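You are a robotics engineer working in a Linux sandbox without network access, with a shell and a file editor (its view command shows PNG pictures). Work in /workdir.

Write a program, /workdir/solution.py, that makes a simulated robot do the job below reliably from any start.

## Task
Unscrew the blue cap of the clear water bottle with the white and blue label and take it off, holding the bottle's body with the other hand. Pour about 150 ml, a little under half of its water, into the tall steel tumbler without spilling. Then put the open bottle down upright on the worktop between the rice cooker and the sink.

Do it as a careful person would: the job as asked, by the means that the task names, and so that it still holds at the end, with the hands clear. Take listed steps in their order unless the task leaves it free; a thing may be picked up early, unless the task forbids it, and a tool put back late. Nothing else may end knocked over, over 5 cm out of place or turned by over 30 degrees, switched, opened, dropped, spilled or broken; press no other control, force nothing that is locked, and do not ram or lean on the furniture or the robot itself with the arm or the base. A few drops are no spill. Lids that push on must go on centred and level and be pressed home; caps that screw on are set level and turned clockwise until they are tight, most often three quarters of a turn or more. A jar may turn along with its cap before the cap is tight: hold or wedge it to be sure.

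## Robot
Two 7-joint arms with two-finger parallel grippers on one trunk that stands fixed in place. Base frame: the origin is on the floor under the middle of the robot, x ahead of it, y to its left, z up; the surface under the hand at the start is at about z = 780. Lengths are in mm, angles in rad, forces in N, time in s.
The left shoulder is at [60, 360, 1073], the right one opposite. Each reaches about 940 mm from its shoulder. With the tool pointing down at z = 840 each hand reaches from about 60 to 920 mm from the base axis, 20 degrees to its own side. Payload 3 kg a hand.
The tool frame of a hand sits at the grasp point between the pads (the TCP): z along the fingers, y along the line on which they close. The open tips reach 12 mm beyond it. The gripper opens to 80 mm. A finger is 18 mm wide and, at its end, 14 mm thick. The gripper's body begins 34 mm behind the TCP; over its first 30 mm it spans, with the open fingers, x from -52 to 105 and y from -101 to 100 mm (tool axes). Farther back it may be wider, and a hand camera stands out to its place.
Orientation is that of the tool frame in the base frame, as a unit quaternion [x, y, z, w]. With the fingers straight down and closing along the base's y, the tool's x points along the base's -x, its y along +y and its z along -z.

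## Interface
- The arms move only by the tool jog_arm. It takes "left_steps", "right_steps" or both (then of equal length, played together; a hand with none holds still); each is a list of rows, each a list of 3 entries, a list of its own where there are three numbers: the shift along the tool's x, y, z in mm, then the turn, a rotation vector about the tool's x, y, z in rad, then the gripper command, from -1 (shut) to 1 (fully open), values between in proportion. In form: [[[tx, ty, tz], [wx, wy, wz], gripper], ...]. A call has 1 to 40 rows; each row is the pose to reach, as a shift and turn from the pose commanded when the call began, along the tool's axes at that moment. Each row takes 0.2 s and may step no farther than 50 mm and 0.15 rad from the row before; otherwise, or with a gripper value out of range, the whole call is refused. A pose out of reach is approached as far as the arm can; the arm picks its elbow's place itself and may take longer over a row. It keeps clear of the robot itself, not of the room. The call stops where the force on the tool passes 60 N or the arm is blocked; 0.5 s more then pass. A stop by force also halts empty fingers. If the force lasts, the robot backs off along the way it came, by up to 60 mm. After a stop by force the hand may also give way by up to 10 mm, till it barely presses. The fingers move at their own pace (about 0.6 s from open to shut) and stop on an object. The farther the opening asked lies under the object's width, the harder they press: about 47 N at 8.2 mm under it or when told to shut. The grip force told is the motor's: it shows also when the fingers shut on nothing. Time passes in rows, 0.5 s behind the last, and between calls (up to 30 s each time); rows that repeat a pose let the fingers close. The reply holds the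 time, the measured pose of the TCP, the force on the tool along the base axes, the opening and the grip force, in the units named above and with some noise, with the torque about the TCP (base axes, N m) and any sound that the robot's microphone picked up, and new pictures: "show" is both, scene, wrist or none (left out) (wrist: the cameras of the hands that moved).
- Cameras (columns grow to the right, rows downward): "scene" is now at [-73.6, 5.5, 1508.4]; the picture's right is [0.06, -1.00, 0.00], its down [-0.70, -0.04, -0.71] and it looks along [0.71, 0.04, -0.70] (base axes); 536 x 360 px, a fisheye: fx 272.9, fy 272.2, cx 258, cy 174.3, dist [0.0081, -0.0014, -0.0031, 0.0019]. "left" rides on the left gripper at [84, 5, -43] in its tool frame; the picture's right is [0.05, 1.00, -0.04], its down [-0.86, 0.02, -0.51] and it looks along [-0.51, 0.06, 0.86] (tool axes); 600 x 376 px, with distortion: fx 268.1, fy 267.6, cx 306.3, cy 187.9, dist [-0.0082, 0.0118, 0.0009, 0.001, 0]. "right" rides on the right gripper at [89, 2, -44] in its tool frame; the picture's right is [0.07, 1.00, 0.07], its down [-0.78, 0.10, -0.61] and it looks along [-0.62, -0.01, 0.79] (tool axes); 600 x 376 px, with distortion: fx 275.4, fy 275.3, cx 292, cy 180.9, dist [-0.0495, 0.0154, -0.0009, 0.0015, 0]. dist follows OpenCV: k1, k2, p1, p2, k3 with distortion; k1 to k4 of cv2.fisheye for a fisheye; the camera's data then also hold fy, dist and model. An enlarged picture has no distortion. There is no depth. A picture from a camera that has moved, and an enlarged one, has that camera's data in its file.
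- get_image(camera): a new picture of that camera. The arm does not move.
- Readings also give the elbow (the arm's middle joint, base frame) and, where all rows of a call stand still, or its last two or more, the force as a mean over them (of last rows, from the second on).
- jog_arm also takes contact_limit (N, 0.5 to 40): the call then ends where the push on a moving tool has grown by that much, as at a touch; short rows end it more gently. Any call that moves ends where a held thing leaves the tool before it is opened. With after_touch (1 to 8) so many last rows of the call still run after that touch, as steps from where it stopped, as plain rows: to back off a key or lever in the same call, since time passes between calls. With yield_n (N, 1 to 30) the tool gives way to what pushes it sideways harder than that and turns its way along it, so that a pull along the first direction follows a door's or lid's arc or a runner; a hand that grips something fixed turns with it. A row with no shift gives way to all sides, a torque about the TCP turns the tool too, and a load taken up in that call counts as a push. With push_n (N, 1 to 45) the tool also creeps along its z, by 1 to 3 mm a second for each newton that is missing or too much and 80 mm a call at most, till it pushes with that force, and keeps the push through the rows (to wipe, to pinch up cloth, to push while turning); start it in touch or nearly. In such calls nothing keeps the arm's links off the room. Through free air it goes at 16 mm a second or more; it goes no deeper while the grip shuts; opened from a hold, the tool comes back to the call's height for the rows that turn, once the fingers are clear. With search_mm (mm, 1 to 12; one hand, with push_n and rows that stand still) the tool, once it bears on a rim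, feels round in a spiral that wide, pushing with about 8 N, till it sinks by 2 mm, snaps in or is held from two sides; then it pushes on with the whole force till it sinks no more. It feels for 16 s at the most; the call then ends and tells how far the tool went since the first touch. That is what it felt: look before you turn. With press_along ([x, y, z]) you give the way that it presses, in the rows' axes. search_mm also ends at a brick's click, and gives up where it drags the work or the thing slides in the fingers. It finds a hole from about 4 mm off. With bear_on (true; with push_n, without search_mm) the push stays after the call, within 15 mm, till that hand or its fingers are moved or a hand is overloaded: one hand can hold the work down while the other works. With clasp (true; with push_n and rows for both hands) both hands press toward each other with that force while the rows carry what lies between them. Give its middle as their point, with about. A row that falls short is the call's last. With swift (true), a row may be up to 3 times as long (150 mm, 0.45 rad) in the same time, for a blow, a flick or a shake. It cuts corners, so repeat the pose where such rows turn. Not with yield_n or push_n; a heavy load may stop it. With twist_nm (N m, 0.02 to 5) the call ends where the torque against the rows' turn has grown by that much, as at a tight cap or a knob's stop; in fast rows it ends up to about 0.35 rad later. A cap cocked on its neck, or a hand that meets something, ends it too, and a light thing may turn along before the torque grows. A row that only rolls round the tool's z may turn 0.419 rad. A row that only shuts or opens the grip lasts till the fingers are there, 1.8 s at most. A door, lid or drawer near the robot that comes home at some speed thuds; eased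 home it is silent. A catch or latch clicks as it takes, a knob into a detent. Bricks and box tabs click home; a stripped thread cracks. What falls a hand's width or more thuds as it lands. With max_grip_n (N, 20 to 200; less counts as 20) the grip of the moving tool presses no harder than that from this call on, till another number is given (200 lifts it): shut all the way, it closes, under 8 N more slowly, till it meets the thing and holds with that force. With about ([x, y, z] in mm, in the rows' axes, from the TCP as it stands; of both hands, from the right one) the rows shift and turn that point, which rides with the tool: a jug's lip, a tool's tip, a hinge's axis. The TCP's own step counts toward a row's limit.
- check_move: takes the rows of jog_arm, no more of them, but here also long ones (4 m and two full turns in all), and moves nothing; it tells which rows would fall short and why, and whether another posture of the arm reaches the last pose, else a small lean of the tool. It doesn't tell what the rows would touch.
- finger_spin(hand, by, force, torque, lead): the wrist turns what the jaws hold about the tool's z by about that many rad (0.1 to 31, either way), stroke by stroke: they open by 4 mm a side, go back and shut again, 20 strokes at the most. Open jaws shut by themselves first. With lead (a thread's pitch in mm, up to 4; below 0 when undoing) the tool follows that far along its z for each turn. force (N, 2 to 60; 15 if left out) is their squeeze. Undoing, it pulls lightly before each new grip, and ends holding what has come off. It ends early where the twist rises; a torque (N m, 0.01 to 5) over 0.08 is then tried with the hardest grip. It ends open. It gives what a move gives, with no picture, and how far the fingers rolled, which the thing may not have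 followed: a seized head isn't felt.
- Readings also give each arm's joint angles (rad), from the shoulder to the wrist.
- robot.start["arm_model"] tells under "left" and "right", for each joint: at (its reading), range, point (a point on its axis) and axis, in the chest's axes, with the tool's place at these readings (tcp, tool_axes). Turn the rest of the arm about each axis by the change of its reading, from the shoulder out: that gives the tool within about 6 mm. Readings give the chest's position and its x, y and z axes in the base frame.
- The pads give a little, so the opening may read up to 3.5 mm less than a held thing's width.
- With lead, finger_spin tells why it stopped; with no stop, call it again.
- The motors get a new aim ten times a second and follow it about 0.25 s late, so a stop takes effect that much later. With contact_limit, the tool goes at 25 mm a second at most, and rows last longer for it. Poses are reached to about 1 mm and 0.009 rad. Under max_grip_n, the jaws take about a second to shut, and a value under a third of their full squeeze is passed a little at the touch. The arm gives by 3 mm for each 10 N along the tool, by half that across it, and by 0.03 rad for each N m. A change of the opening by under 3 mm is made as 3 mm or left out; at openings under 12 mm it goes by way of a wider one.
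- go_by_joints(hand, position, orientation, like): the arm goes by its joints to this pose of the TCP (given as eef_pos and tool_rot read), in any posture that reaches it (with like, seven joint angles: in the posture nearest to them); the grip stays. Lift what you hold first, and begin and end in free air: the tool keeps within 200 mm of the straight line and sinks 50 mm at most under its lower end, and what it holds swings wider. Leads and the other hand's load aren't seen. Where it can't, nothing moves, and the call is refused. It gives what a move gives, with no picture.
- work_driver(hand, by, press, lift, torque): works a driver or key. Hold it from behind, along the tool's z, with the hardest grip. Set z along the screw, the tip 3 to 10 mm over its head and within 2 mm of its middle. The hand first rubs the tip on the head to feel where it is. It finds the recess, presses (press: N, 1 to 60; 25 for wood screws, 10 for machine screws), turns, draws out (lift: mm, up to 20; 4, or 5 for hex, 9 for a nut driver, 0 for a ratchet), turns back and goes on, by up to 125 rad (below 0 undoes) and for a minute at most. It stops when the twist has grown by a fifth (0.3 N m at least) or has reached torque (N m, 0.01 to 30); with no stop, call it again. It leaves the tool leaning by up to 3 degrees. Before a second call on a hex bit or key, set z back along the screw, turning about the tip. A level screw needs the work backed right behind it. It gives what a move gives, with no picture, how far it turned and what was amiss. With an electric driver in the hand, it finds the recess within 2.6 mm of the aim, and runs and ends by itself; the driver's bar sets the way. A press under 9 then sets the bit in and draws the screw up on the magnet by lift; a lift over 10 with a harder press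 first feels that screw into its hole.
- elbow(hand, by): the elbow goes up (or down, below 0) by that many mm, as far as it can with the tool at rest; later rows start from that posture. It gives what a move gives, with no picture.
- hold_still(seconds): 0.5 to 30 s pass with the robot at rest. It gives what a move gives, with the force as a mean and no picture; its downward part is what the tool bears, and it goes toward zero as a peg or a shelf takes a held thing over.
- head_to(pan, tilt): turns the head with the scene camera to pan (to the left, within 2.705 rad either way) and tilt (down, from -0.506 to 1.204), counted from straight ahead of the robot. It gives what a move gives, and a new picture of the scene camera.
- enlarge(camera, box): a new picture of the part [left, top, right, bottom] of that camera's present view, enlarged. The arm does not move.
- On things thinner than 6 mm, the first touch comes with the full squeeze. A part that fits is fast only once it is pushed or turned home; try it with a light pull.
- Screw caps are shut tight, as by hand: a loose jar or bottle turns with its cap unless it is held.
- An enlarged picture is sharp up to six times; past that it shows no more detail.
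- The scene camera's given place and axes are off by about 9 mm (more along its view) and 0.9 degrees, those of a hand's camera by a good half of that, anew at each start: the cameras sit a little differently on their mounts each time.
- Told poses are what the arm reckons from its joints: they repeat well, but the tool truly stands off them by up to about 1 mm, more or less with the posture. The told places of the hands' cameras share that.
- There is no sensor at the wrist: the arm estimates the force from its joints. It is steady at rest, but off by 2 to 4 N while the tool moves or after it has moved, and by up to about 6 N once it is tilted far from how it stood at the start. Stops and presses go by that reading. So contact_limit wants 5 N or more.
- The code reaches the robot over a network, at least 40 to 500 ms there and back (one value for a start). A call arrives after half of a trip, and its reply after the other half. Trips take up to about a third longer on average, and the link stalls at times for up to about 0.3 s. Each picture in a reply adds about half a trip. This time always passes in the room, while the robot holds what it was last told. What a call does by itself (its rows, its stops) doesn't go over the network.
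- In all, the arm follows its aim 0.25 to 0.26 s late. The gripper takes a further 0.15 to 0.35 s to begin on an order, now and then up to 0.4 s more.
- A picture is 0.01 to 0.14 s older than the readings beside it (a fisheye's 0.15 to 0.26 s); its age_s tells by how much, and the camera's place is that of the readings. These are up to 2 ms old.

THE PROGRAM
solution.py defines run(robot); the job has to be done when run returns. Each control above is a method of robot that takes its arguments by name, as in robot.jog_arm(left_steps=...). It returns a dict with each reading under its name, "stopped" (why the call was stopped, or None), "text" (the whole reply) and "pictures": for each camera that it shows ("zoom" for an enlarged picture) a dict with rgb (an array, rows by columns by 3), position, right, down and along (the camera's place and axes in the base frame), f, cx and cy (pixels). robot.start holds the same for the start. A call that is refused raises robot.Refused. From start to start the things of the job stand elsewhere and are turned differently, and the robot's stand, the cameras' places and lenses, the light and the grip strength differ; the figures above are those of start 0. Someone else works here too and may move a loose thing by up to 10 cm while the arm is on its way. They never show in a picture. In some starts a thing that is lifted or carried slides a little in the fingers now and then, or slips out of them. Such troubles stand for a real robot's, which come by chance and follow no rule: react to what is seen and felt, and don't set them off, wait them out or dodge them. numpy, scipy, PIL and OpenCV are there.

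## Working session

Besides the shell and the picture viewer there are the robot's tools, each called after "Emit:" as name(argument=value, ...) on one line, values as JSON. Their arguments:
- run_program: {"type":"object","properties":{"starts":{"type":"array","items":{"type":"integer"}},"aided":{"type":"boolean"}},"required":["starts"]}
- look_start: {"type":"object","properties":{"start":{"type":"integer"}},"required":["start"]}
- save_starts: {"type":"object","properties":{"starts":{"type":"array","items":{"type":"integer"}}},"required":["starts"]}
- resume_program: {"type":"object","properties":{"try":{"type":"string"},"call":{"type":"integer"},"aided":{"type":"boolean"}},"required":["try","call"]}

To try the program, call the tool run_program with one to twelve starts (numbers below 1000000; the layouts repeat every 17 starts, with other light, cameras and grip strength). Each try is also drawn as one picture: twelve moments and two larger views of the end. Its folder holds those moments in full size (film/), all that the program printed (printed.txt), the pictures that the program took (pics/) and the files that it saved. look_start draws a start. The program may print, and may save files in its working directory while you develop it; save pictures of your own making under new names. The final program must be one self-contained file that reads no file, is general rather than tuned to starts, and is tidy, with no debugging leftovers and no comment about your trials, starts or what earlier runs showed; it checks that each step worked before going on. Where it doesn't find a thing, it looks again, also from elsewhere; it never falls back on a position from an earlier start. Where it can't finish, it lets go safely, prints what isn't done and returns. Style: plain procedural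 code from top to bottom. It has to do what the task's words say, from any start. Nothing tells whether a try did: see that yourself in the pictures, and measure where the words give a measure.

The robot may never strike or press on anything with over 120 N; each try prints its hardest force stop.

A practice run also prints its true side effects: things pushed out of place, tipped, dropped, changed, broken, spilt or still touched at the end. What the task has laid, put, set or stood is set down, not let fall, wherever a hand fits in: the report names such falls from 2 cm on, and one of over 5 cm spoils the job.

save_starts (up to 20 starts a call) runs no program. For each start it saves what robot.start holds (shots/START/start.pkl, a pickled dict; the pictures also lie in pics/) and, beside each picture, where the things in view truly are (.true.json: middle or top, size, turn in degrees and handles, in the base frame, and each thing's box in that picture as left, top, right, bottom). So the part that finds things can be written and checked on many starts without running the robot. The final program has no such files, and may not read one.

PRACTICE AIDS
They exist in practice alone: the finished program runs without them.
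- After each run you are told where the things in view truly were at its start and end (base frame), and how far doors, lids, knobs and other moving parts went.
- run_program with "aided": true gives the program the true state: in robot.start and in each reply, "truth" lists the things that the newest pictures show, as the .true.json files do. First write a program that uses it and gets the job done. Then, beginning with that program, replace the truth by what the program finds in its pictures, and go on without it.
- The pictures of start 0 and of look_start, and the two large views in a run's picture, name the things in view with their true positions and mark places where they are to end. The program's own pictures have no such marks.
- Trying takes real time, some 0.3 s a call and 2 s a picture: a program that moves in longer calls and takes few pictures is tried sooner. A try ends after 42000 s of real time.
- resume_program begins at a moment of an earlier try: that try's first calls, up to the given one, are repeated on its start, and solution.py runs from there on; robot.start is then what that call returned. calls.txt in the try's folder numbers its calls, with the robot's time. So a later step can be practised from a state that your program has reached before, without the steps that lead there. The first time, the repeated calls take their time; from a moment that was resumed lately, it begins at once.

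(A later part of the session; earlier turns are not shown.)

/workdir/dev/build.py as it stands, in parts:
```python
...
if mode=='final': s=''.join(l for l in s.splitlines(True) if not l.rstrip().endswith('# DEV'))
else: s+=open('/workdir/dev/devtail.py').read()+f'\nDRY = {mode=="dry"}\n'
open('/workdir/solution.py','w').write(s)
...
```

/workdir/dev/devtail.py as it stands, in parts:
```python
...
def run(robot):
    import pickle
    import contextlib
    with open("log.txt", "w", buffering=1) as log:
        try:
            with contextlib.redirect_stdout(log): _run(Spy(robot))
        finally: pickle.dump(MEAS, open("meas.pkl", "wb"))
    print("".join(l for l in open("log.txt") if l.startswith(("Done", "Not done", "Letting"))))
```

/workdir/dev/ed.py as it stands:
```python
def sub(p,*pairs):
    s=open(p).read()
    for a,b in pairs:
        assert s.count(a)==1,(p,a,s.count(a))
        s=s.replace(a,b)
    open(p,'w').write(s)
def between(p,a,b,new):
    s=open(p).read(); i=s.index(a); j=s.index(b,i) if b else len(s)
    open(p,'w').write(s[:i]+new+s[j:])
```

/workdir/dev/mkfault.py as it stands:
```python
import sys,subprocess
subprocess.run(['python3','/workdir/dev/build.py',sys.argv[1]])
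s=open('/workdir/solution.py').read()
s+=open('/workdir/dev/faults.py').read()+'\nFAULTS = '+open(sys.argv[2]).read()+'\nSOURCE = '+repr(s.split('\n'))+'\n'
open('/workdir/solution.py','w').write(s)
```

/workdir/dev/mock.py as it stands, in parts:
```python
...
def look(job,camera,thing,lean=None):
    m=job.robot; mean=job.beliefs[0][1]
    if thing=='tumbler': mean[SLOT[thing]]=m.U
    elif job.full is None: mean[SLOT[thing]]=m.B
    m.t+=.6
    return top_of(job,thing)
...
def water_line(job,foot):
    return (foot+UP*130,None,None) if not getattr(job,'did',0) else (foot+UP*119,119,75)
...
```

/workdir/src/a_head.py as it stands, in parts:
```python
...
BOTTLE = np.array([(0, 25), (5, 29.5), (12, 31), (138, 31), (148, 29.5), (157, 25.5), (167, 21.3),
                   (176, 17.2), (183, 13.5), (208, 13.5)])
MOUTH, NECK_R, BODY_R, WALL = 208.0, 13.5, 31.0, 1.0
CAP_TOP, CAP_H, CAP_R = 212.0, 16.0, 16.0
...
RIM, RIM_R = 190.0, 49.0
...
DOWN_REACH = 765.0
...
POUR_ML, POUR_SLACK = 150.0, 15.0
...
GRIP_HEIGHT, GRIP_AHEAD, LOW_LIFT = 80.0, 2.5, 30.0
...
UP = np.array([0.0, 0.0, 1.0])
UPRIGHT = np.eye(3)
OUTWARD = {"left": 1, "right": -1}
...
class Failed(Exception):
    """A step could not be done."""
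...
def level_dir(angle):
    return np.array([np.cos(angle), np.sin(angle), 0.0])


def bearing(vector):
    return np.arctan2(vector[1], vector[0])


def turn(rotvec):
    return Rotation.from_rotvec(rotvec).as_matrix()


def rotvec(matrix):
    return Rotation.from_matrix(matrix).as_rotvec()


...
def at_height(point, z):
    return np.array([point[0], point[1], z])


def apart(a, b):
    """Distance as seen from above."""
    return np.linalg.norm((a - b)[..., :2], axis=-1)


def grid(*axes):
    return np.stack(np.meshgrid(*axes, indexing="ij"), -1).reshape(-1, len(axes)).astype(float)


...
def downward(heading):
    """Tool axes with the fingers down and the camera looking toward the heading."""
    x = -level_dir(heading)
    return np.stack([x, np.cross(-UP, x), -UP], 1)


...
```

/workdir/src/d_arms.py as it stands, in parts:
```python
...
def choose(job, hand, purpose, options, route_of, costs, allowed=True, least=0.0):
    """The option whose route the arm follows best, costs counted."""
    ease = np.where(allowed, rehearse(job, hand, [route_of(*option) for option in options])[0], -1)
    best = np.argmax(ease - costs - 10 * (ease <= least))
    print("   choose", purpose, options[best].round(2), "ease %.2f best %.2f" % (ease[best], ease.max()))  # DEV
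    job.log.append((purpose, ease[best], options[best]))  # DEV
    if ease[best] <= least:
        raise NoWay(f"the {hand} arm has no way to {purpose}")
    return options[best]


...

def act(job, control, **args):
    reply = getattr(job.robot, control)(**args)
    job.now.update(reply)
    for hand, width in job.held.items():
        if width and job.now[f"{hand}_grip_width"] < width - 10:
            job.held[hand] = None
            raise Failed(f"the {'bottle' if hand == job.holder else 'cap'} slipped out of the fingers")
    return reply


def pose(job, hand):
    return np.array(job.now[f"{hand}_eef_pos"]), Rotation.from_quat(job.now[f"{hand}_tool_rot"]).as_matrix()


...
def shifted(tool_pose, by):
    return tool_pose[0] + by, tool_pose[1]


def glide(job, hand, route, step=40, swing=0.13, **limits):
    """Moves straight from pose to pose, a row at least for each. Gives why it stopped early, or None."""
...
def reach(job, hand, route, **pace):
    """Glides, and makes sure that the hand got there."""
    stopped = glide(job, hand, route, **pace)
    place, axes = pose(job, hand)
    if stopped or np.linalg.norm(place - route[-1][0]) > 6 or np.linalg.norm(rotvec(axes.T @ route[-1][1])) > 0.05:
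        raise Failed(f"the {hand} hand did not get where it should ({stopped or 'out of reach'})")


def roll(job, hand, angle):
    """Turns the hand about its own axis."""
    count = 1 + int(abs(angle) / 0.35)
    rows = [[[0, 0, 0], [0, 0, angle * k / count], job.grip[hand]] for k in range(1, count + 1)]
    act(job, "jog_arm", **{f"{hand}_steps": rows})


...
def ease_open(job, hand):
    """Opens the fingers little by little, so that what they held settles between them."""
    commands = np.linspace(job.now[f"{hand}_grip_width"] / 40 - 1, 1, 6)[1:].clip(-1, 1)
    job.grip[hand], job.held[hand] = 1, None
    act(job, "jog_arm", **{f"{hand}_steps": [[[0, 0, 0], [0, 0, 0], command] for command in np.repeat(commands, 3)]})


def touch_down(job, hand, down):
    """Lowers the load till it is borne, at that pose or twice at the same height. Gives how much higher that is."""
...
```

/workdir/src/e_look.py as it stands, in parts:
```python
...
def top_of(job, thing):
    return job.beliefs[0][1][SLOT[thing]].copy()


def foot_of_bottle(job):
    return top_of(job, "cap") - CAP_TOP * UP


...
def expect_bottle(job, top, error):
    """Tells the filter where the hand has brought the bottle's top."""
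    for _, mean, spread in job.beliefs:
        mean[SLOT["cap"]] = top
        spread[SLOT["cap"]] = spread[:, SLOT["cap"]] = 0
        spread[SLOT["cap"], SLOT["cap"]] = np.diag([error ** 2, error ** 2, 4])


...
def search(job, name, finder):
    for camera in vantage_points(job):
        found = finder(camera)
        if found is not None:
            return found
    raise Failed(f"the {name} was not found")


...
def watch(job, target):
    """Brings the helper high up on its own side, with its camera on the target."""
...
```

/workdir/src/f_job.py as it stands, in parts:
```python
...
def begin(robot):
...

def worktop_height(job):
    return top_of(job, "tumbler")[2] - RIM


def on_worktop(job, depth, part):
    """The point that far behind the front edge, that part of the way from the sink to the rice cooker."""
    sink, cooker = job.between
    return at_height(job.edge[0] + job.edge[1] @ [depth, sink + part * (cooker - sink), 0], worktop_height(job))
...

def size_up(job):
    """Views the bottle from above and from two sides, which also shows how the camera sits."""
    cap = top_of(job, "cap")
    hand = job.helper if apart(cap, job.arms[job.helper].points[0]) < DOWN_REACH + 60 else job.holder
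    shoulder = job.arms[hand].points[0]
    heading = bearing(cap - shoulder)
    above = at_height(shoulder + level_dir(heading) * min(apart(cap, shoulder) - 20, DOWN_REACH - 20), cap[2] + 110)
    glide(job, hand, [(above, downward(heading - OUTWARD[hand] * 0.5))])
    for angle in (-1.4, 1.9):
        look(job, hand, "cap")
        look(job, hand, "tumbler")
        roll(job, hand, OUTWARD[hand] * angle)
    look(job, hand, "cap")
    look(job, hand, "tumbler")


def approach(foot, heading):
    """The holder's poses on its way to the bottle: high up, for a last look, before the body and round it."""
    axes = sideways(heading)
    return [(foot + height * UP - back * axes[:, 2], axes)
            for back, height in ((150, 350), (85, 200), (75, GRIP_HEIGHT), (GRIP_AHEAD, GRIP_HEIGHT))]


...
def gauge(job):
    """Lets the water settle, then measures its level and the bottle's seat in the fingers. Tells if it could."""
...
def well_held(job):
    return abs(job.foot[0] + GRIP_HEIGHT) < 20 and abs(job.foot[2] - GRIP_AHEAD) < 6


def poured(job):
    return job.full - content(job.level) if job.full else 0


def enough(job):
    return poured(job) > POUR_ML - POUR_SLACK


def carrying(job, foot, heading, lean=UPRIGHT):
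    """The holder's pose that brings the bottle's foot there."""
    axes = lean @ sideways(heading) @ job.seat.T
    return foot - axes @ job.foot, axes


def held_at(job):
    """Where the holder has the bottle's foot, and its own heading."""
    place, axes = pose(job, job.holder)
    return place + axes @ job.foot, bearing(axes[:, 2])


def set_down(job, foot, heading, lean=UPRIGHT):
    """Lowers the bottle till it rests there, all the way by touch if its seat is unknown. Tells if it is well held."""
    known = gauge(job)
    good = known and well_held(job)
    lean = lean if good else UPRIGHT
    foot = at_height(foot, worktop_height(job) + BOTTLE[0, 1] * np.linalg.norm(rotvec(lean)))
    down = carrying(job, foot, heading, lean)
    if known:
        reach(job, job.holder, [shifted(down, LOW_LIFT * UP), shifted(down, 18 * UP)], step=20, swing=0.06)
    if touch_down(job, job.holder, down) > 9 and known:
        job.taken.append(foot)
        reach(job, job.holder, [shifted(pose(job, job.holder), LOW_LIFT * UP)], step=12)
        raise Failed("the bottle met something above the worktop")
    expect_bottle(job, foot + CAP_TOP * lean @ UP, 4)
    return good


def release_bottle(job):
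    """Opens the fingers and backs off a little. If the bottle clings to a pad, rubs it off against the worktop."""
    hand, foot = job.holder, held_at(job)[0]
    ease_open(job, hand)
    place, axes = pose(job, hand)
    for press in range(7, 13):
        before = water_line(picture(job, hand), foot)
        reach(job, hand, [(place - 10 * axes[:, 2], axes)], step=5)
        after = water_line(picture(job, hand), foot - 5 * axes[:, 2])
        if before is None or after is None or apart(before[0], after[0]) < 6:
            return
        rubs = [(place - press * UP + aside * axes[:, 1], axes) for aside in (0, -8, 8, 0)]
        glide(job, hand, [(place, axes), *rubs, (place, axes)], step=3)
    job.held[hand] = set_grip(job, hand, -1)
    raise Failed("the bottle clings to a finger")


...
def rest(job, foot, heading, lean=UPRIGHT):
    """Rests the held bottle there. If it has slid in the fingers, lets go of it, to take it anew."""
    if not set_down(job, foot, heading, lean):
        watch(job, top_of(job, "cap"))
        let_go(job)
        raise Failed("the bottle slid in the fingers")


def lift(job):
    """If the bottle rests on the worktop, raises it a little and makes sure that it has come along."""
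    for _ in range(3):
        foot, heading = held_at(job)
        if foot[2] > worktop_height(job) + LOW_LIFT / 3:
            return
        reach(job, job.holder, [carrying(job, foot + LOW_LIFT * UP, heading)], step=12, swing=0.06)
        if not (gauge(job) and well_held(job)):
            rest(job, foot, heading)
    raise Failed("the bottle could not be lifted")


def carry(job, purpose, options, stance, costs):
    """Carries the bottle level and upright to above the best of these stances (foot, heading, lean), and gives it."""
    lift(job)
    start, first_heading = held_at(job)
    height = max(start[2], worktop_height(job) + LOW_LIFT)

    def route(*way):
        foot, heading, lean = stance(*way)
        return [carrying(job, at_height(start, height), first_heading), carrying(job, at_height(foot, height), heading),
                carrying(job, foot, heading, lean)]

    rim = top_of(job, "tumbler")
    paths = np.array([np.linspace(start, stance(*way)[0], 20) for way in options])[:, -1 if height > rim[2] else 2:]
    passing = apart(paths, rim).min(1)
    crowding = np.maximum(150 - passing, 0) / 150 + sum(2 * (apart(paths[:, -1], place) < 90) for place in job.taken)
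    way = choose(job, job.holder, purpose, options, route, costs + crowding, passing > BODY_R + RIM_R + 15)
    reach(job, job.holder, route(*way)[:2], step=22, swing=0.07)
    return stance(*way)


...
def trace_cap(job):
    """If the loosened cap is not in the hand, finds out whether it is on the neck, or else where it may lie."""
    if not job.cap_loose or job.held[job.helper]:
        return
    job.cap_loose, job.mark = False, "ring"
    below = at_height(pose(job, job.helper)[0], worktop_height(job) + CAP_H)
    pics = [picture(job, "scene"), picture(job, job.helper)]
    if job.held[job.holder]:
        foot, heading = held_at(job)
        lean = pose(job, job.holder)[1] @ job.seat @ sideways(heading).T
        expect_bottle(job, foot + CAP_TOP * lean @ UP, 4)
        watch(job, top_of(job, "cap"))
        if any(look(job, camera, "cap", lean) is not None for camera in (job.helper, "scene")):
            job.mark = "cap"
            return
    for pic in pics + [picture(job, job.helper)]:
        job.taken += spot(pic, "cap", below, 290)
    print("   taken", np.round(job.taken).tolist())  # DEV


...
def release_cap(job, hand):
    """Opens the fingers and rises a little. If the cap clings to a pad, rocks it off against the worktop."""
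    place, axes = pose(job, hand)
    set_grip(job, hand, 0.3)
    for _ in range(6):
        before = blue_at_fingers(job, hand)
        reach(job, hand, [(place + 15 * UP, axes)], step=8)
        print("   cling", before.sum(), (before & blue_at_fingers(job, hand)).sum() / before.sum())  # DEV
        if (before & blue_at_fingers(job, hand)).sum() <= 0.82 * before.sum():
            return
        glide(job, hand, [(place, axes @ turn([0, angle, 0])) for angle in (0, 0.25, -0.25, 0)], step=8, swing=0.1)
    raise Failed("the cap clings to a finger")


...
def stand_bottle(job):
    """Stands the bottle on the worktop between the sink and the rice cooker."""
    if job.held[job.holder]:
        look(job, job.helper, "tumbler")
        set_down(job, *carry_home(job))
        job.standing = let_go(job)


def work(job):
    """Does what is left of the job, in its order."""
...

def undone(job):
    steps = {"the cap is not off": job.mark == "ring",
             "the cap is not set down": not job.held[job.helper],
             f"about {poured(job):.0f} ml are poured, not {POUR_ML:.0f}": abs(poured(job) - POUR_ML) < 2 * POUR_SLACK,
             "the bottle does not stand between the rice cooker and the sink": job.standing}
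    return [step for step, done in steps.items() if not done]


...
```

```bash
cd /workdir && python3 - <<'E'
import re,glob,numpy as np
E=[]
for f in sorted(glob.glob('runs/01[2358]*/log.txt')+glob.glob('runs/027*/log.txt')):
    L=open(f).read().split('\n'); a=b=None
    for i,l in enumerate(L):
        m=re.search(r'-> err \[(.*?)\] sd \[(.*?)\]',l)
        if m:
            e=np.array(m.group(1).split(),float); sd=np.array(m.group(2).split(),float)
            if 'tumbler' in L[i-1]: t=(e,sd)
            else: c=(e,sd)
        if '   held' in l and a is None: a=c
        if 'tilts' in l and b is None: b=t
    if a and b: print(f[5:-8],'cap z err %.1f sd %.1f'%(a[0][2],a[1][2]),' tumbler at pour',b[0],b[1][2]); E.append((a[0][2],b[0][2]))
print(np.mean(E,0),np.std(E,0))
PROF=np.array([(0,31),(138,31),(148,29.5),(157,25.5),(167,21.3),(176,17.2),(183,13.5),(189,13.5),(190,16.5),(194,16.5),(195,13.5),(208,13.5)])
LP=np.array([(50, 62, 0, 112), (62, 34, 0, 64),(70, 21, 0, 35), (75, 16, 0, 23), (88, 16, 0, 14)])
for deg in (62,70,73,75,78,80,83,85,88,90):
    th=np.radians(deg); back=np.interp(deg,LP[:,0],LP[:,1]); h=np.interp(deg,LP[:,0],LP[:,3])
    s=np.arange(0,208,.5); r=np.interp(208-s,*PROF.T)-13.5
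    x=-back-s*np.sin(th)+r*np.cos(th); z=h-s*np.cos(th)-r*np.sin(th)
    print(deg,np.hypot(np.maximum(np.abs(x+48)-1,0),np.maximum(z,0)).min().round(1),end='; ')
E
```

```text
013_start103 cap z err -0.3 sd 0.8  tumbler at pour [-0.4 -0.5 -0.2] 0.9
013_start104 cap z err -0.5 sd 0.8  tumbler at pour [ 0.   0.9 -0.2] 0.8
013_start111 cap z err -0.5 sd 1.4  tumbler at pour [-1.   0.1  0.1] 1.3
015_start111 cap z err -0.2 sd 1.4  tumbler at pour [-1.3  0.3  0.4] 1.3
015_start112 cap z err 0.9 sd 1.3  tumbler at pour [-1.3  1.5  0.4] 1.2
015_start113 cap z err 0.2 sd 1.3  tumbler at pour [0.3 0.3 0.5] 1.2
015_start114 cap z err 0.9 sd 1.3  tumbler at pour [-2.2  2.1 -0.1] 1.2
015_start116 cap z err -0.7 sd 1.3  tumbler at pour [-0.4  0.5  0.1] 1.2
015_start117 cap z err 1.3 sd 1.3  tumbler at pour [-0.8 -0.6  0.4] 1.2
015_start118 cap z err 1.4 sd 2.7  tumbler at pour [-0.3 -2.6  0.4] 2.0
015_start119 cap z err 0.0 sd 1.3  tumbler at pour [-0.3 -0.3  0.5] 1.3
015_start120 cap z err -0.2 sd 0.8  tumbler at pour [ 1.   3.  -0.3] 0.9
015_start121 cap z err -0.5 sd 0.7  tumbler at pour [ 0.8  0.6 -0. ] 0.8
015_start122 cap z err -0.1 sd 1.4  tumbler at pour [-0.3 -1.   0.5] 1.3
018_start103 cap z err -0.4 sd 0.8  tumbler at pour [ 1.3  1.6 -0.5] 1.0
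018_start104 cap z err -0.8 sd 0.8  tumbler at pour [ 0.4  0.7 -0.5] 0.8
018_start115 cap z err 0.6 sd 1.3  tumbler at pour [-0.6  1.   0.6] 1.1
018_start118 cap z err 0.9 sd 1.6  tumbler at pour [-0.4 -2.   0.1] 1.3
018_start120 cap z err -0.1 sd 0.7  tumbler at pour [0.  0.8 0.1] 0.9
018_start123 cap z err -2.0 sd 1.4  tumbler at pour [ 0.1 -0.7 -3. ] 1.3
018_start124 cap z err 1.0 sd 1.5  tumbler at pour [-1.  -0.9  0.4] 1.4
018_start125 cap z err -1.1 sd 1.2  tumbler at pour [-0.1  0.3 -1. ] 1.2
018_start126 cap z err -0.3 sd 1.4  tumbler at pour [-0.6  0.4 -1. ] 1.3
018_start127 cap z err 1.8 sd 1.3  tumbler at pour [-0.3  0.5  1.1] 1.2
018_start128 cap z err -0.7 sd 1.2  tumbler at pour [ 1.6  0.8 -0.6] 1.2
018_start136 cap z err 0.3 sd 0.7  tumbler at pour [-0.6 -0.4  0.7] 0.7
027_start17 cap z err -0.0 sd 0.7  tumbler at pour [-0.4 -0.8  0.5] 0.7
027_start19 cap z err 0.0 sd 0.8  tumbler at pour [ 0.  -0.4  0.5] 0.8
027_start20 cap z err 2.1 sd 1.2  tumbler at pour [-0.5  0.3  2.3] 1.0
027_start21 cap z err 0.2 sd 1.2  tumbler at pour [ 0.2  0.5 -0.6] 1.1
027_start22 cap z err 0.6 sd 1.3  tumbler at pour [-0.6 -0.3 -0.1] 1.1
027_start23 cap z err 0.5 sd 1.2  tumbler at pour [ 0.3 -0.1  1.1] 1.2
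027_start24 cap z err 0.3 sd 1.1  tumbler at pour [ 0.4 -0.7 -0.2] 1.1
027_start25 cap z err -1.3 sd 1.3  tumbler at pour [-0.4  1.2 -1.8] 1.2
027_start26 cap z err -6.0 sd 2.8  tumbler at pour [ 2.   2.1 -5.4] 1.5
027_start27 cap z err 0.1 sd 1.2  tumbler at pour [ 1.1  1.6 -2.9] 0.9
027_start28 cap z err -0.1 sd 1.3  tumbler at pour [ 2.4  0.  -2.9] 1.0
027_start29 cap z err 0.3 sd 1.3  tumbler at pour [-0.2  1.  -0.4] 1.0
[-0.06315789 -0.28947368] [1.27349933 1.3503975 ]
62 37.4; 70 15.4; 73 10.2; 75 6.7; 78 7.1; 80 7.3; 83 7.6; 85 7.6; 88 7.7; 90 9.0; 
```

```bash
cd /workdir && python3 - <<'E'
import re,glob
lo=[]
for f in glob.glob('runs/01[358]*/log.txt')+glob.glob('runs/027*/log.txt'):
    for l in open(f):
        m=re.search(r'^#\d+ (\w+) .* w ([\d.]+) ([\d.-]+)',l)
        if m and (55<float(m.group(2))<64 or 29<float(m.group(2))<34): lo.append((float(m.group(3)),float(m.group(2)),f[5:-8],l[:30]))
print(len(lo),sorted(lo)[:8])
E
cat dev/ed.py; sed -n 1,200p dev/mock.py
```

```text
970 [(0.1, 59.8, '027_start28', '#118 jog_arm right rows 5 t=12'), (19.6, 32.0, '018_start127', '#57 finger_spin right rows 0 t'), (20.2, 57.7, '015_start115', '#85 jog_arm left rows 10 t=110'), (20.2, 58.1, '015_start115', '#75 hold_still left rows 0 t=9'), (20.3, 57.7, '018_start115', '#66 jog_arm left rows 3 t=82.5'), (20.4, 57.7, '018_start115', '#125 jog_arm left rows 15 t=16'), (20.4, 58.4, '015_start115', '#48 jog_arm left rows 2 t=35.6'), (20.5, 57.7, '015_start115', '#106 jog_arm left rows 9 t=134')]
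def sub(p,*pairs):
    s=open(p).read()
    for a,b in pairs:
        assert s.count(a)==1,(p,a,s.count(a))
        s=s.replace(a,b)
    open(p,'w').write(s)
def between(p,a,b,new):
    s=open(p).read(); i=s.index(a); j=s.index(b,i) if b else len(s)
    open(p,'w').write(s[:i]+new+s[j:])
import sys,os,time,io,contextlib,collections; sys.path.insert(0,'/workdir/dev')
from common import load,wframe
exec(''.join(open(f'/workdir/src/{n}.py').read() for n in 'a_head b_vision c_water d_arms e_look f_job'.split()))
np.set_printoptions(precision=2,suppress=True,linewidth=220)
DRY=False
class Mock:
    class Refused(Exception): pass
    def __init__(s,i,dB=(0,0),dU=(0,0),late=False):
        s.start,t=load(i); s.o,s.R=wframe(t)
        s.B=np.array(t['water bottle']['centre'])+UP*108; s.U=np.array(t['steel tumbler']['centre'])+UP*95
        s.dB,s.dU=s.R@[*dB,0],s.R@[*dU,0]
        s.arms={h:arm_of(s.start,h) for h in OUTWARD}; s.q={h:np.array([s.start[h+'_joint angles']]) for h in OUTWARD}
        s.w={h:80. for h in OUTWARD}; s.t=0; s.minroom=9; s.pot=999; s.cook=999; s.tap=999
    def reply(s,stopped=None,text=''):
        r={'stopped':stopped,'text':text,'time':s.t}
        for h in OUTWARD:
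            p,R,_,_=forward(s.arms[h],s.q[h]); r[h+'_eef_pos']=p[0]; r[h+'_tool_rot']=Rotation.from_matrix(R[0]).as_quat(); r[h+'_joint angles']=s.q[h][0]; r[h+'_grip_width']=s.w[h]
        return r
    def jog_arm(s,contact_limit=None,max_grip_n=None,**k):
        (key,rows),=k.items(); h=key.split('_')[0]; p,R,_,_=forward(s.arms[h],s.q[h]); p,R=p[0],R[0]
        assert len(rows)<=40; last=(np.zeros(3),np.eye(3)); s.t+=.8
        for d,w,g in rows:
            assert np.linalg.norm(d-last[0])<=50; dw=rotvec(last[1].T@turn(w)); assert np.linalg.norm(dw)<=(.15 if np.linalg.norm(dw[:2])>1e-6 else .419); last=(np.array(d),turn(w))
            if contact_limit and (R@d)[2]<-14.5: return s.reply('touch')
            s.q[h],room=follow(s.arms[h],s.q[h],(p+R@d)[None],(R@turn(w))[None],6); s.t+=.2; s.minroom=min(s.minroom,room[0])
            s.arm2()
            c,r=balls(s.arms[h],s.q[h]); c=(c[0]-s.o)@s.R
            cyl=lambda x,y,rad,top:(np.hypot(np.maximum(apart(c,np.array([x,y,0]))-rad,0),np.maximum(c[:,2]-top,0))-r).min()
            s.pot=min(s.pot,cyl(290,150,125,115)); s.cook=min(s.cook,cyl(30,560,160,300)); s.tap=min(s.tap,cyl(250,-640,100,340))
        s.w[h]=max(40*(g+1),60.6 if abs(R[2,2])<.5 or s.w[h]==60.6 else 32)
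        return s.reply()
    def arm2(s):
        a,r=balls(s.arms['left'],s.q['left']); b,_=balls(s.arms['right'],s.q['right'])
        d=(np.linalg.norm(a[0][:,None]-b[0],axis=-1)-r-r[:,None]).min()
        s.aa=min(getattr(s,'aa',(999,0)),(round(d),round(s.t)))
    def go_by_joints(s,hand,position,orientation,like):
        s.B=s.B+s.dB; s.U=s.U+s.dU; s.dB=s.dU=0
        s.q[hand],_=follow(s.arms[hand],np.array([like]),np.array([position]),Rotation.from_quat(orientation).as_matrix()[None],10); s.t+=3.2; return s.reply()
    def hold_still(s,seconds): s.t+=seconds; return s.reply()
    def finger_spin(s,hand,**k):
        for x in np.arange(-3.5,2,.4): s.q[hand][0,6]=x; s.arm2()
        s.q[hand][0,6]=-3.4 if hand=='right' else 1.8; s.w[hand]=32; s.t+=24; return s.reply('come off','come off')
def look(job,camera,thing,lean=None):
    m=job.robot; mean=job.beliefs[0][1]
    if thing=='tumbler': mean[SLOT[thing]]=m.U
    elif job.full is None: mean[SLOT[thing]]=m.B
    m.t+=.6
    return top_of(job,thing)
def picture(job,camera): return job
def blue_at_fingers(job,hand): return np.random.rand(300)<.5
def front_edge(job,foot):
    m=job.robot; w=m.R.T@(foot-m.o); m.y0=w[1]; return m.o+m.R@[-190,w[1],0],m.R
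def sink_middle(job,e): return -625-job.robot.y0
def cooker_middle(job,e,k): return 480-job.robot.y0
def water_line(job,foot):
    return (foot+UP*130,None,None) if not getattr(job,'did',0) else (foot+UP*119,119,75)
_pt=pouring_tilts
def pouring_tilts(a,b): JOB.did=1; return _pt(a,b)
_begin=begin
def begin(r):
    global JOB; JOB=_begin(r); return JOB
def one(i,dB=(0,0),dU=(0,0),verbose=False):
    m=Mock(i,dB,dU); t0=time.time(); err=''
    out=io.StringIO()
    with contextlib.redirect_stdout(sys.stdout if verbose else out):
        try: run(m)
        except Failed as e: err='FAILED '+str(e)
    if 'Letting' in out.getvalue() or 'Not done' in out.getvalue(): err='FAILED '+' '.join(l for l in out.getvalue().splitlines() if l[:3] in ('Let','Not','Don'))
    return f"{i} B{np.round(m.R.T@(m.B-m.o))[:2]} U{np.round(m.R.T@(m.U-m.o))[:2]} {JOB.holder} t={m.t:.0f} cpu {time.time()-t0:.1f} aa {m.aa} room {m.minroom:.2f} pot {m.pot:.0f} cook {m.cook:.0f} tap {m.tap:.0f} "+' '.join(f"{p.split()[0]}:{e:.2f}{np.round(o,2).tolist() if p[:2] in ('sw','se','po','st','br') else ''}" for p,e,o in JOB.log)+' '+err
if __name__=='__main__':
    if len(sys.argv)==1:
        for i in range(17): print(one(i),flush=True)
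    else:
        rng=np.random.default_rng(int(sys.argv[1]))
        for k in range(int(sys.argv[2])):
            i=k%17; m=Mock(i)
            while True:
                d=level_dir(rng.uniform(0,7))[:2]*rng.uniform(60,100); which=rng.integers(2); dB,dU=(d,0*d) if which else (0*d,d)
                b=m.R.T@(m.B-m.o)+[*dB,0]; u=m.R.T@(m.U-m.o)+[*dU,0]
                if b[0]>-155 and (b[1]>-360 or b[0]<-110) and apart(b,u)>110 and apart(u,np.array([290,150,0]))>180: break
            print(one(i,dB,dU),flush=True)
```

```bash
cd /workdir && python3 - <<'E'
import sys; sys.path.insert(0,'dev')
from ed import *
J='src/f_job.py'
between(J,'def size_up','def approach','''def size_up(job):
    """Views the bottle from above and from two sides with the holder, which also shows how its camera sits."""
    hand, cap = job.holder, top_of(job, "cap")
    shoulder, home = job.arms[hand].points[0], pose(job, hand)
    heading = bearing(cap - shoulder)
    above = at_height(shoulder + level_dir(heading) * min(apart(cap, shoulder) - 20, DOWN_REACH - 20), cap[2] + 110)
    glide(job, hand, [(above, downward(heading - OUTWARD[hand] * 0.5))])
    for angle in (-1.4, 1.9, -0.5):
        look(job, hand, "cap")
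        look(job, hand, "tumbler")
        roll(job, hand, OUTWARD[hand] * angle)
    glide(job, hand, [home])


''')
between(J,'def set_down','def release_bottle','''def set_down(job, foot, heading, lean=UPRIGHT):
    """Lowers the bottle till it rests there, all the way by touch if its seat is unknown. Tells if it is well held."""
    hand, known = job.holder, gauge(job)
    good = known and well_held(job)
    lean = lean if good else UPRIGHT
    foot = at_height(foot, worktop_height(job) + BOTTLE[0, 1] * np.linalg.norm(rotvec(lean)))
    down = carrying(job, foot, heading, lean)
    if good or known and foot_height(job) > LOW_LIFT:
        reach(job, hand, [shifted(down, LOW_LIFT * UP)], step=20, swing=0.06)
    if touch_down(job, hand, down) > 9 and gauge(job):
        if held_at(job)[0][2] > foot[2] + 9:
            job.taken.append(foot)
            reach(job, hand, [shifted(pose(job, hand), LOW_LIFT * UP)], step=12)
            raise Failed("the bottle met something above the worktop")
        good = good and well_held(job)
    expect_bottle(job, foot + CAP_TOP * lean @ UP, 4)
    return good


''')
between(J,'def lift','def carry(','''def lift(job):
    """If the bottle rests on the worktop, raises it a little and makes sure that it has come along."""
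    for _ in range(3):
        if foot_height(job) > LOW_LIFT / 3:
            return
        foot, heading = held_at(job)
        if well_held(job):
            reach(job, job.holder, [carrying(job, foot + LOW_LIFT * UP, heading)], step=12, swing=0.06)
        if not (gauge(job) and well_held(job)):
            rest(job, foot, heading)
    raise Failed("the bottle could not be lifted")


''')
sub(J,('''def set_down(''','''def foot_height(job):
    return held_at(job)[0][2] - worktop_height(job)


def set_down('''),
('''def worktop_height(job):
    return top_of(job, "tumbler")[2] - RIM


''',''),
('''    for _ in range(6):
        before = blue_at_fingers''','''    for press in range(6):
        before = blue_at_fingers'''),
('''        glide(job, hand, [(place, axes @ turn([0, angle, 0])) for angle in (0, 0.25, -0.25, 0)], step=8, swing=0.1)
''','''        rocks = [(place - press * UP, axes @ turn([0, angle, 0])) for angle in (0, 0.25 + 0.06 * press, -0.2)]
        glide(job, hand, [*rocks, (place, axes)], step=8, swing=0.1)
'''),
('''    """If the loosened cap is not in the hand, finds out whether it is on the neck, or else where it may lie."""
    if not job.cap_loose or job.held[job.helper]:
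        return
''','''    """Finds out whether the loosened cap is on the neck, or else where it may lie."""
'''))
between(J,'def undone',None,'''def regain_bottle(job):
    """Looks how the bottle sits in the fingers now, and stands it down."""
    if job.held[job.holder] and pose(job, job.holder)[1][2, 0] > 0.9:
        gauge(job)
    stand_bottle(job)


def try_each(job, *steps):
    for step in steps:
        with suppress(Failed, job.robot.Refused):
            step(job)


def undone(job):
    steps = {"the cap is not off": job.mark == "ring",
             "the cap is not set down": not job.held[job.helper],
             f"about {poured(job):.0f} ml are poured, not {POUR_ML:.0f}": abs(poured(job) - POUR_ML) < 2 * POUR_SLACK,
             "the bottle does not stand between the rice cooker and the sink": job.standing}
    return [step for step, done in steps.items() if not done]


def run(robot):
    job = begin(robot)
    for _ in range(6):
        try:
            work(job)
        except (Failed, robot.Refused) as trouble:
            print(f"Trouble: {trouble}.")
            try_each(job, back_off, trace_cap if job.cap_loose and not job.held[job.helper] else regain_bottle)
        if job.standing and enough(job) and not job.held[job.helper]:
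            break
    try_each(job, regain_bottle, lay_cap)
    print("Not done: " + "; ".join(undone(job)) + "." if undone(job) else f"Done: poured about {poured(job):.0f} ml.")
''')
s=open(J).read().replace('regain_bottle','secure_bottle'); open(J,'w').write(s)
sub('src/e_look.py',('''def foot_of_bottle(job):
    return top_of(job, "cap") - CAP_TOP * UP
''','''def worktop_height(job):
    return top_of(job, "tumbler")[2] - RIM


def foot_of_bottle(job):
    return at_height(top_of(job, "cap"), worktop_height(job))
'''))
sub('src/d_arms.py',('''        if width and job.now[f"{hand}_grip_width"] < width - 10:''','''        if width and (job.now[f"{hand}_grip_width"] < width - 10 or job.now[f"{hand}_gripper_force"] < 3):'''),
('''def act(job, control, **args):
''','''def act(job, control, **args):
    """Calls a control, keeps its readings and makes sure that the hands still hold what they held."""
'''))
sub('dev/mock.py',("r[h+'_grip_width']=s.w[h]","r[h+'_grip_width']=s.w[h]; r[h+'_gripper_force']=30"),("if 'Letting' in","if 'Trouble' in"),("('Let','Not','Don')","('Tro','Not','Don')"),
 ("if contact_limit and (R@d)[2]<-14.5:","if contact_limit and (R@d)[2]<(R@rows[-1][0])[2]+14:"))
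sub('dev/devtail.py',('"Letting"','"Trouble"'))
E
python3 dev/mock.py | cut -c1-330
```

```text
0 B[  -3. -277.] U[ 123. -178.] right t=139 cpu 1.4 aa (44, 51) room 0.27 pot 163 cook 189 tap 229 watch:0.50 swing:0.50[0.75, 0.5] grip:0.50 bring:0.50[105.0, 0.09, 0.75, 0.0] set:0.50[150.0, 0.45, 0.0, 0.0] watch:0.50 pour:0.42[0.75, 1.25] stand:0.50[150.0, 0.3, 0.6] 
1 B[ -46. -310.] U[ 255. -116.] left t=155 cpu 2.0 aa (26, 52) room 0.25 pot 145 cook 400 tap 211 watch:0.50 swing:0.50[1.05, 0.5] grip:0.50 bring:0.46[60.0, -0.21, 0.45, 0.9] set:-1.00[150.0, 0.69, 0.0, 0.0] stand:0.42[190.0, 0.5, 1.2] set:0.31[60.0, -0.21, 0.2, 0.0] watch:0.50 pour:0.42[1.05, 1.25] stand:0.50[190.0, 0.5, 1.2] 
2 B[ -23. -284.] U[ 91. -65.] right t=140 cpu 1.4 aa (44, 51) room 0.27 pot 233 cook 289 tap 199 watch:0.50 swing:0.50[0.75, 0.5] grip:0.50 bring:0.50[60.0, 0.21, 0.75, 0.0] set:0.47[60.0, 0.51, 0.1, 0.0] watch:0.50 pour:0.42[0.75, 1.25] stand:0.44[150.0, 0.5, 0.3] 
3 B[ -41. -321.] U[  92. -167.] left t=140 cpu 1.1 aa (42, 41) room 0.25 pot 256 cook 324 tap 156 watch:0.50 swing:0.50[0.75, 0.5] grip:0.50 set:-1.00[150.0, 0.69, 0.0, 0.0] stand:0.50[115.0, 0.5, 0.6] set:0.50[150.0, 0.03, 0.0, 0.0] watch:0.50 pour:0.42[0.75, 1.25] stand:0.50[150.0, 0.5, 0.6] 
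4 B[ -47. -315.] U[ 142. -224.] left t=142 cpu 1.1 aa (31, 9) room 0.25 pot 250 cook 338 tap 117 watch:0.50 swing:0.50[0.75, 0.5] grip:0.50 set:-1.00[150.0, 0.69, 0.0, 0.0] stand:0.50[150.0, 0.5, 0.6] set:0.50[60.0, -0.03, 0.0, 0.0] watch:0.50 pour:0.42[0.75, 1.25] stand:0.50[150.0, 0.5, 0.6] 
5 B[ -29. -270.] U[ 183. -113.] left t=139 cpu 1.1 aa (43, 41) room 0.25 pot 198 cook 335 tap 98 watch:0.50 swing:0.50[0.75, 0.5] grip:0.50 set:-1.00[150.0, 0.69, 0.0, 0.0] stand:0.50[150.0, 0.5, 0.6] set:0.50[60.0, -0.03, 0.0, 0.0] watch:0.50 pour:0.42[0.75, 1.25] stand:0.50[150.0, 0.5, 0.6] 
6 B[ -48. -291.] U[ 225. -130.] left t=140 cpu 1.1 aa (43, 42) room 0.25 pot 177 cook 333 tap 124 watch:0.50 swing:0.50[0.75, 0.5] grip:0.50 set:-1.00[150.0, 0.69, 0.0, 0.0] stand:0.50[150.0, 0.5, 0.6] set:0.49[150.0, 0.03, 0.0, -0.6] watch:0.50 pour:0.42[0.75, 1.25] stand:0.50[150.0, 0.5, 0.6] 
7 B[ -10. -290.] U[209. -91.] left t=139 cpu 1.1 aa (31, 9) room 0.25 pot 167 cook 333 tap 105 watch:0.50 swing:0.50[0.75, 0.5] grip:0.50 set:-1.00[150.0, 0.69, 0.0, 0.0] stand:0.50[150.0, 0.5, 0.6] set:0.49[150.0, 0.03, 0.0, 0.0] watch:0.50 pour:0.42[0.75, 1.25] stand:0.50[150.0, 0.5, 0.6] 
8 B[ -28. -301.] U[  98. -126.] left t=140 cpu 1.1 aa (40, 9) room 0.25 pot 250 cook 321 tap 135 watch:0.50 swing:0.50[0.75, 0.5] grip:0.50 set:-1.00[150.0, 0.69, 0.0, 0.0] stand:0.50[115.0, 0.5, 0.6] set:0.50[150.0, 0.03, 0.0, 0.0] watch:0.50 pour:0.42[0.75, 1.25] stand:0.47[150.0, 0.5, 0.6] 
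9 B[ -25. -298.] U[ 227. -216.] left t=142 cpu 1.2 aa (32, 9) room 0.25 pot 232 cook 341 tap 100 watch:0.50 swing:0.50[0.75, 0.5] grip:0.50 set:-1.00[150.0, 0.69, 0.0, 0.0] stand:0.50[150.0, 0.5, 0.6] set:0.50[60.0, -0.03, 0.0, 0.0] watch:0.50 pour:0.42[0.75, 1.25] stand:0.50[150.0, 0.5, 0.6] 
10 B[ -55. -282.] U[ 60. -87.] left t=140 cpu 1.1 aa (-18, 9) room 0.25 pot 256 cook 326 tap 138 watch:0.50 swing:0.50[0.75, 0.5] grip:0.50 set:-1.00[150.0, 0.69, 0.0, 0.0] stand:0.50[80.0, 0.5, 0.6] set:0.50[150.0, 0.09, 0.0, 0.0] watch:0.50 pour:0.42[0.9, 1.25] stand:0.45[150.0, 0.5, 0.6] 
11 B[ -69. -277.] U[263. -63.] left t=139 cpu 1.1 aa (12, 9) room 0.25 pot 115 cook 318 tap 124 watch:0.50 swing:0.50[0.75, 0.5] grip:0.50 set:-1.00[150.0, 0.69, 0.0, 0.0] stand:0.30[150.0, 0.5, 0.6] set:0.50[60.0, -0.03, 0.0, 0.0] watch:0.50 pour:0.42[0.75, 1.25] stand:0.50[150.0, 0.5, 0.6] 
12 B[ -30. -302.] U[131. -45.] left t=141 cpu 1.2 aa (43, 43) room 0.25 pot 187 cook 288 tap 140 watch:0.50 swing:0.50[0.75, 0.5] grip:0.50 set:-1.00[150.0, 0.69, 0.0, 0.0] stand:0.50[150.0, 0.5, 0.6] set:0.48[150.0, 0.03, 0.0, 0.0] watch:0.50 pour:0.42[0.75, 1.25] stand:0.43[150.0, 0.5, 0.6] 
13 B[ -48. -308.] U[ 157. -162.] left t=140 cpu 1.2 aa (1, 7) room 0.25 pot 237 cook 328 tap 102 watch:0.50 swing:0.50[0.75, 0.5] grip:0.50 set:-1.00[150.0, 0.69, 0.0, 0.0] stand:0.50[150.0, 0.5, 0.6] set:0.50[150.0, 0.03, 0.0, 0.0] watch:0.50 pour:0.42[0.75, 1.25] stand:0.50[150.0, 0.5, 0.6] 
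14 B[ -86. -284.] U[ 129. -166.] left t=140 cpu 1.2 aa (-30, 9) room 0.25 pot 246 cook 325 tap 110 watch:0.50 swing:0.50[0.75, 0.5] grip:0.50 set:-1.00[150.0, 0.69, 0.0, 0.0] stand:0.50[150.0, 0.5, 0.6] set:0.50[150.0, 0.03, 0.0, -0.6] watch:0.50 pour:0.42[0.75, 1.25] stand:0.50[150.0, 0.5, 0.6] 
15 B[  14. -287.] U[132. -62.] left t=141 cpu 1.1 aa (42, 42) room 0.25 pot 196 cook 321 tap 107 watch:0.50 swing:0.50[0.75, 0.5] grip:0.50 set:-1.00[150.0, 0.69, 0.0, 0.0] stand:0.50[150.0, 0.5, 0.6] set:0.50[60.0, -0.03, 0.0, 0.0] watch:0.50 pour:0.42[0.75, 1.25] stand:0.50[150.0, 0.5, 0.6] 
16 B[ -37. -300.] U[235. -69.] left t=138 cpu 1.1 aa (-14, 6) room 0.25 pot 131 cook 310 tap 111 watch:0.50 swing:0.50[0.75, 0.5] grip:0.50 set:-1.00[150.0, 0.69, 0.0, 0.0] stand:0.50[150.0, 0.5, 0.6] set:0.50[150.0, 0.03, 0.0, 0.0] watch:0.50 pour:0.42[0.75, 1.25] stand:0.50[150.0, 0.5, 0.6] 
```

```bash
cd /workdir && python3 - <<'E'
import sys; sys.path.insert(0,'dev')
from ed import *
J='src/f_job.py'
between(J,'def size_up','def approach','''def size_up(job):
    """Views the bottle from three sides with the holder, which also shows how its camera sits."""
    hand, cap = job.holder, top_of(job, "cap")
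    heading, home = bearing(cap - job.arms[hand].points[0]), pose(job, hand)

    def views(short):
        above = cap + 110 * UP - short * level_dir(heading)
        return [(above, downward(heading + OUTWARD[hand] * outward)) for outward in (-1, 0, 0.9)]

    watch(job, cap)
    options = grid(np.arange(20, 221, 20))
    for view in views(*choose(job, hand, "view the bottle", options, views, options[:, 0] / 150, least=-np.inf)):
        glide(job, hand, [view])
        look(job, hand, "cap")
        look(job, hand, "tumbler")
    glide(job, hand, [home])


''')
sub('dev/mock.py',("('sw','se','po','st','br')","('sw','se','po','st','br','vi')"))
sub(J,("apart(before[0], after[0]) < 6","apart(before[0], after[0]) < 5"))
E
python3 dev/mock.py | cut -c1-170
```

```text
0 B[  -3. -277.] U[ 123. -178.] right t=140 cpu 1.5 aa (44, 52) room 0.27 pot 163 cook 189 tap 233 watch:0.50 view:0.50[20.0] watch:0.50 swing:0.50[0.75, 0.5] grip:0.50 b
1 B[ -46. -310.] U[ 255. -116.] left t=156 cpu 2.1 aa (26, 54) room 0.25 pot 145 cook 400 tap 211 watch:0.50 view:0.50[20.0] watch:0.50 swing:0.50[1.05, 0.5] grip:0.50 br
2 B[ -23. -284.] U[ 91. -65.] right t=141 cpu 1.6 aa (44, 52) room 0.27 pot 233 cook 289 tap 202 watch:0.50 view:0.50[20.0] watch:0.50 swing:0.50[0.75, 0.5] grip:0.50 bri
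3 B[ -41. -321.] U[  92. -167.] left t=142 cpu 1.2 aa (42, 43) room 0.25 pot 256 cook 324 tap 156 watch:0.50 view:0.50[100.0] watch:0.50 swing:0.50[0.75, 0.5] grip:0.50 s
4 B[ -47. -315.] U[ 142. -224.] left t=143 cpu 1.2 aa (43, 43) room 0.25 pot 250 cook 338 tap 117 watch:0.50 view:0.50[20.0] watch:0.50 swing:0.50[0.75, 0.5] grip:0.50 se
5 B[ -29. -270.] U[ 183. -113.] left t=141 cpu 1.2 aa (43, 42) room 0.25 pot 198 cook 335 tap 98 watch:0.50 view:0.50[20.0] watch:0.50 swing:0.50[0.75, 0.5] grip:0.50 set
6 B[ -48. -291.] U[ 225. -130.] left t=849 cpu 5.6 aa (43, 43) room 0.25 pot 177 cook 328 tap 124 watch:0.50 view:0.50[20.0] watch:0.50 swing:0.50[0.75, 0.5] grip:0.50 se
7 B[ -10. -290.] U[209. -91.] left t=197 cpu 1.6 aa (42, 43) room 0.25 pot 167 cook 328 tap 105 watch:0.50 view:0.44[40.0] watch:0.50 swing:0.50[0.75, 0.5] grip:0.50 set:
8 B[ -28. -301.] U[  98. -126.] left t=853 cpu 5.6 aa (42, 43) room 0.25 pot 250 cook 321 tap 135 watch:0.50 view:0.50[20.0] watch:0.50 swing:0.50[0.75, 0.5] grip:0.50 se
9 B[ -25. -298.] U[ 227. -216.] left t=851 cpu 5.5 aa (43, 43) room 0.25 pot 232 cook 337 tap 100 watch:0.50 view:0.50[20.0] watch:0.50 swing:0.50[0.75, 0.5] grip:0.50 se
10 B[ -55. -282.] U[ 60. -87.] left t=851 cpu 5.3 aa (43, 42) room 0.25 pot 254 cook 320 tap 138 watch:0.50 view:0.50[20.0] watch:0.50 swing:0.50[0.75, 0.5] grip:0.50 set
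11 B[ -69. -277.] U[263. -63.] left t=852 cpu 5.3 aa (33, 72) room 0.25 pot 115 cook 318 tap 124 watch:0.50 view:0.50[20.0] watch:0.50 swing:0.50[0.75, 0.5] grip:0.50 set
12 B[ -30. -302.] U[131. -45.] left t=142 cpu 1.2 aa (43, 43) room 0.25 pot 187 cook 288 tap 140 watch:0.50 view:0.50[20.0] watch:0.50 swing:0.50[0.75, 0.5] grip:0.50 set
13 B[ -48. -308.] U[ 157. -162.] left t=198 cpu 1.6 aa (43, 43) room 0.25 pot 237 cook 327 tap 102 watch:0.50 view:0.50[40.0] watch:0.50 swing:0.50[0.75, 0.5] grip:0.50 s
14 B[ -86. -284.] U[ 129. -166.] left t=198 cpu 1.5 aa (43, 43) room 0.25 pot 246 cook 319 tap 110 watch:0.50 view:0.50[20.0] watch:0.50 swing:0.50[0.75, 0.5] grip:0.50 s
15 B[  14. -287.] U[132. -62.] left t=142 cpu 1.2 aa (42, 43) room 0.25 pot 196 cook 321 tap 107 watch:0.50 view:0.50[60.0] watch:0.50 swing:0.50[0.75, 0.5] grip:0.50 set
16 B[ -37. -300.] U[235. -69.] left t=847 cpu 5.3 aa (43, 43) room 0.25 pot 131 cook 310 tap 111 watch:0.50 view:0.39[20.0] watch:0.50 swing:0.50[0.75, 0.5] grip:0.50 set
```

```bash
cd /workdir && python3 dev/mock.py | sed -n '7p;8p' | grep -o "FAILED.*" | cut -c1-400
```

```text
FAILED Trouble: the bottle clings to a finger. Trouble: the bottle clings to a finger. Trouble: the bottle clings to a finger. Trouble: the bottle clings to a finger. Trouble: the bottle clings to a finger. Trouble: the bottle clings to a finger. Not done: the bottle does not stand between the rice cooker and the sink.
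FAILED Trouble: the bottle clings to a finger. Done: poured about 156 ml.
```

```bash
cd /workdir && python3 - <<'E'
import sys; sys.path.insert(0,'dev')
from ed import *
J='src/f_job.py'
sub(J,("costs + crowding, passing > BODY_R + RIM_R + 15)","costs + crowding, passing > BODY_R + RIM_R + 15, -0.5)"),
('''def try_each(''','''def open_up(job):
    """Opens the holder if the bottle that it still holds rests on the worktop."""
    if job.held[job.holder] and foot_height(job) < LOW_LIFT / 3:
        ease_open(job, job.holder)


def try_each('''),
("try_each(job, secure_bottle, lay_cap)","try_each(job, secure_bottle, open_up, lay_cap)"))
sub('src/d_arms.py',("10 * (ease <= least))","10 * (ease <= max(least, 0)))"),
('''"""The option whose route the arm follows best, costs counted."""''','''"""The option whose route the arm follows best, costs counted, if it does so with more than the least ease."""'''))
sub('dev/mock.py',("def water_line(job,foot):\n","def water_line(job,foot):\n    if not job.held[job.holder] and job.full: return None\n"))
E
python3 dev/mock.py | cut -c1-100 | awk '{print $1,$(NF-14),$(NF-13),$(NF-12)}' | paste -sd' '; python3 dev/mock.py | grep -c FAILED; python3 dev/mock.py 1 85 > /tmp/mock.txt; grep FAILED /tmp/mock.txt | sed 's/watch.*FAILED/FAILED/' | cut -c1-300; grep -o "aa ([-0-9]*" /tmp/mock.txt | cut -c5- | sort -n | head -8 | paste -sd' '
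cat > dev/f1.txt <<'E'
{20: dict(thing="cap", d=(-70, 60), fn="take_bottle", at="[high, near]"),
 22: dict(thing="cap", d=(-10, 95), fn="take_bottle", at="[before])"),
 26: dict(thing="tumbler", d=(-30, 90), fn="pour", at="[raised] + poses"),
 17: dict(thing="tumbler", d=(30, -30), fn="pour", at="[25, 50]"),
 27: dict(fn="unscrew", at="for way in (20, 75)", part=0.25),
 18: dict(fn="unscrew", at="for way in (20, 75)", part=0.2),
 29: dict(fn="lift", at="LOW_LIFT", part=0.8)}
E
python3 dev/mkfault.py dry dev/f1.txt
```

```text
0 t=140 cpu 1.6 1 t=156 cpu 2.2 2 t=141 cpu 1.7 3 t=142 cpu 1.3 4 t=143 cpu 1.3 5 t=141 cpu 1.2 6 t=141 cpu 1.3 7 t=140 cpu 1.2 8 t=141 cpu 1.2 9 t=143 cpu 1.3 10 t=142 cpu 1.3 11 t=140 cpu 1.3 12 t=142 cpu 1.4 13 t=141 cpu 1.3 14 t=141 cpu 1.3 15 t=142 cpu 1.3 16 t=140 cpu 1.2
0
9 13 25 26 26 26 26 26
1269 lines
```

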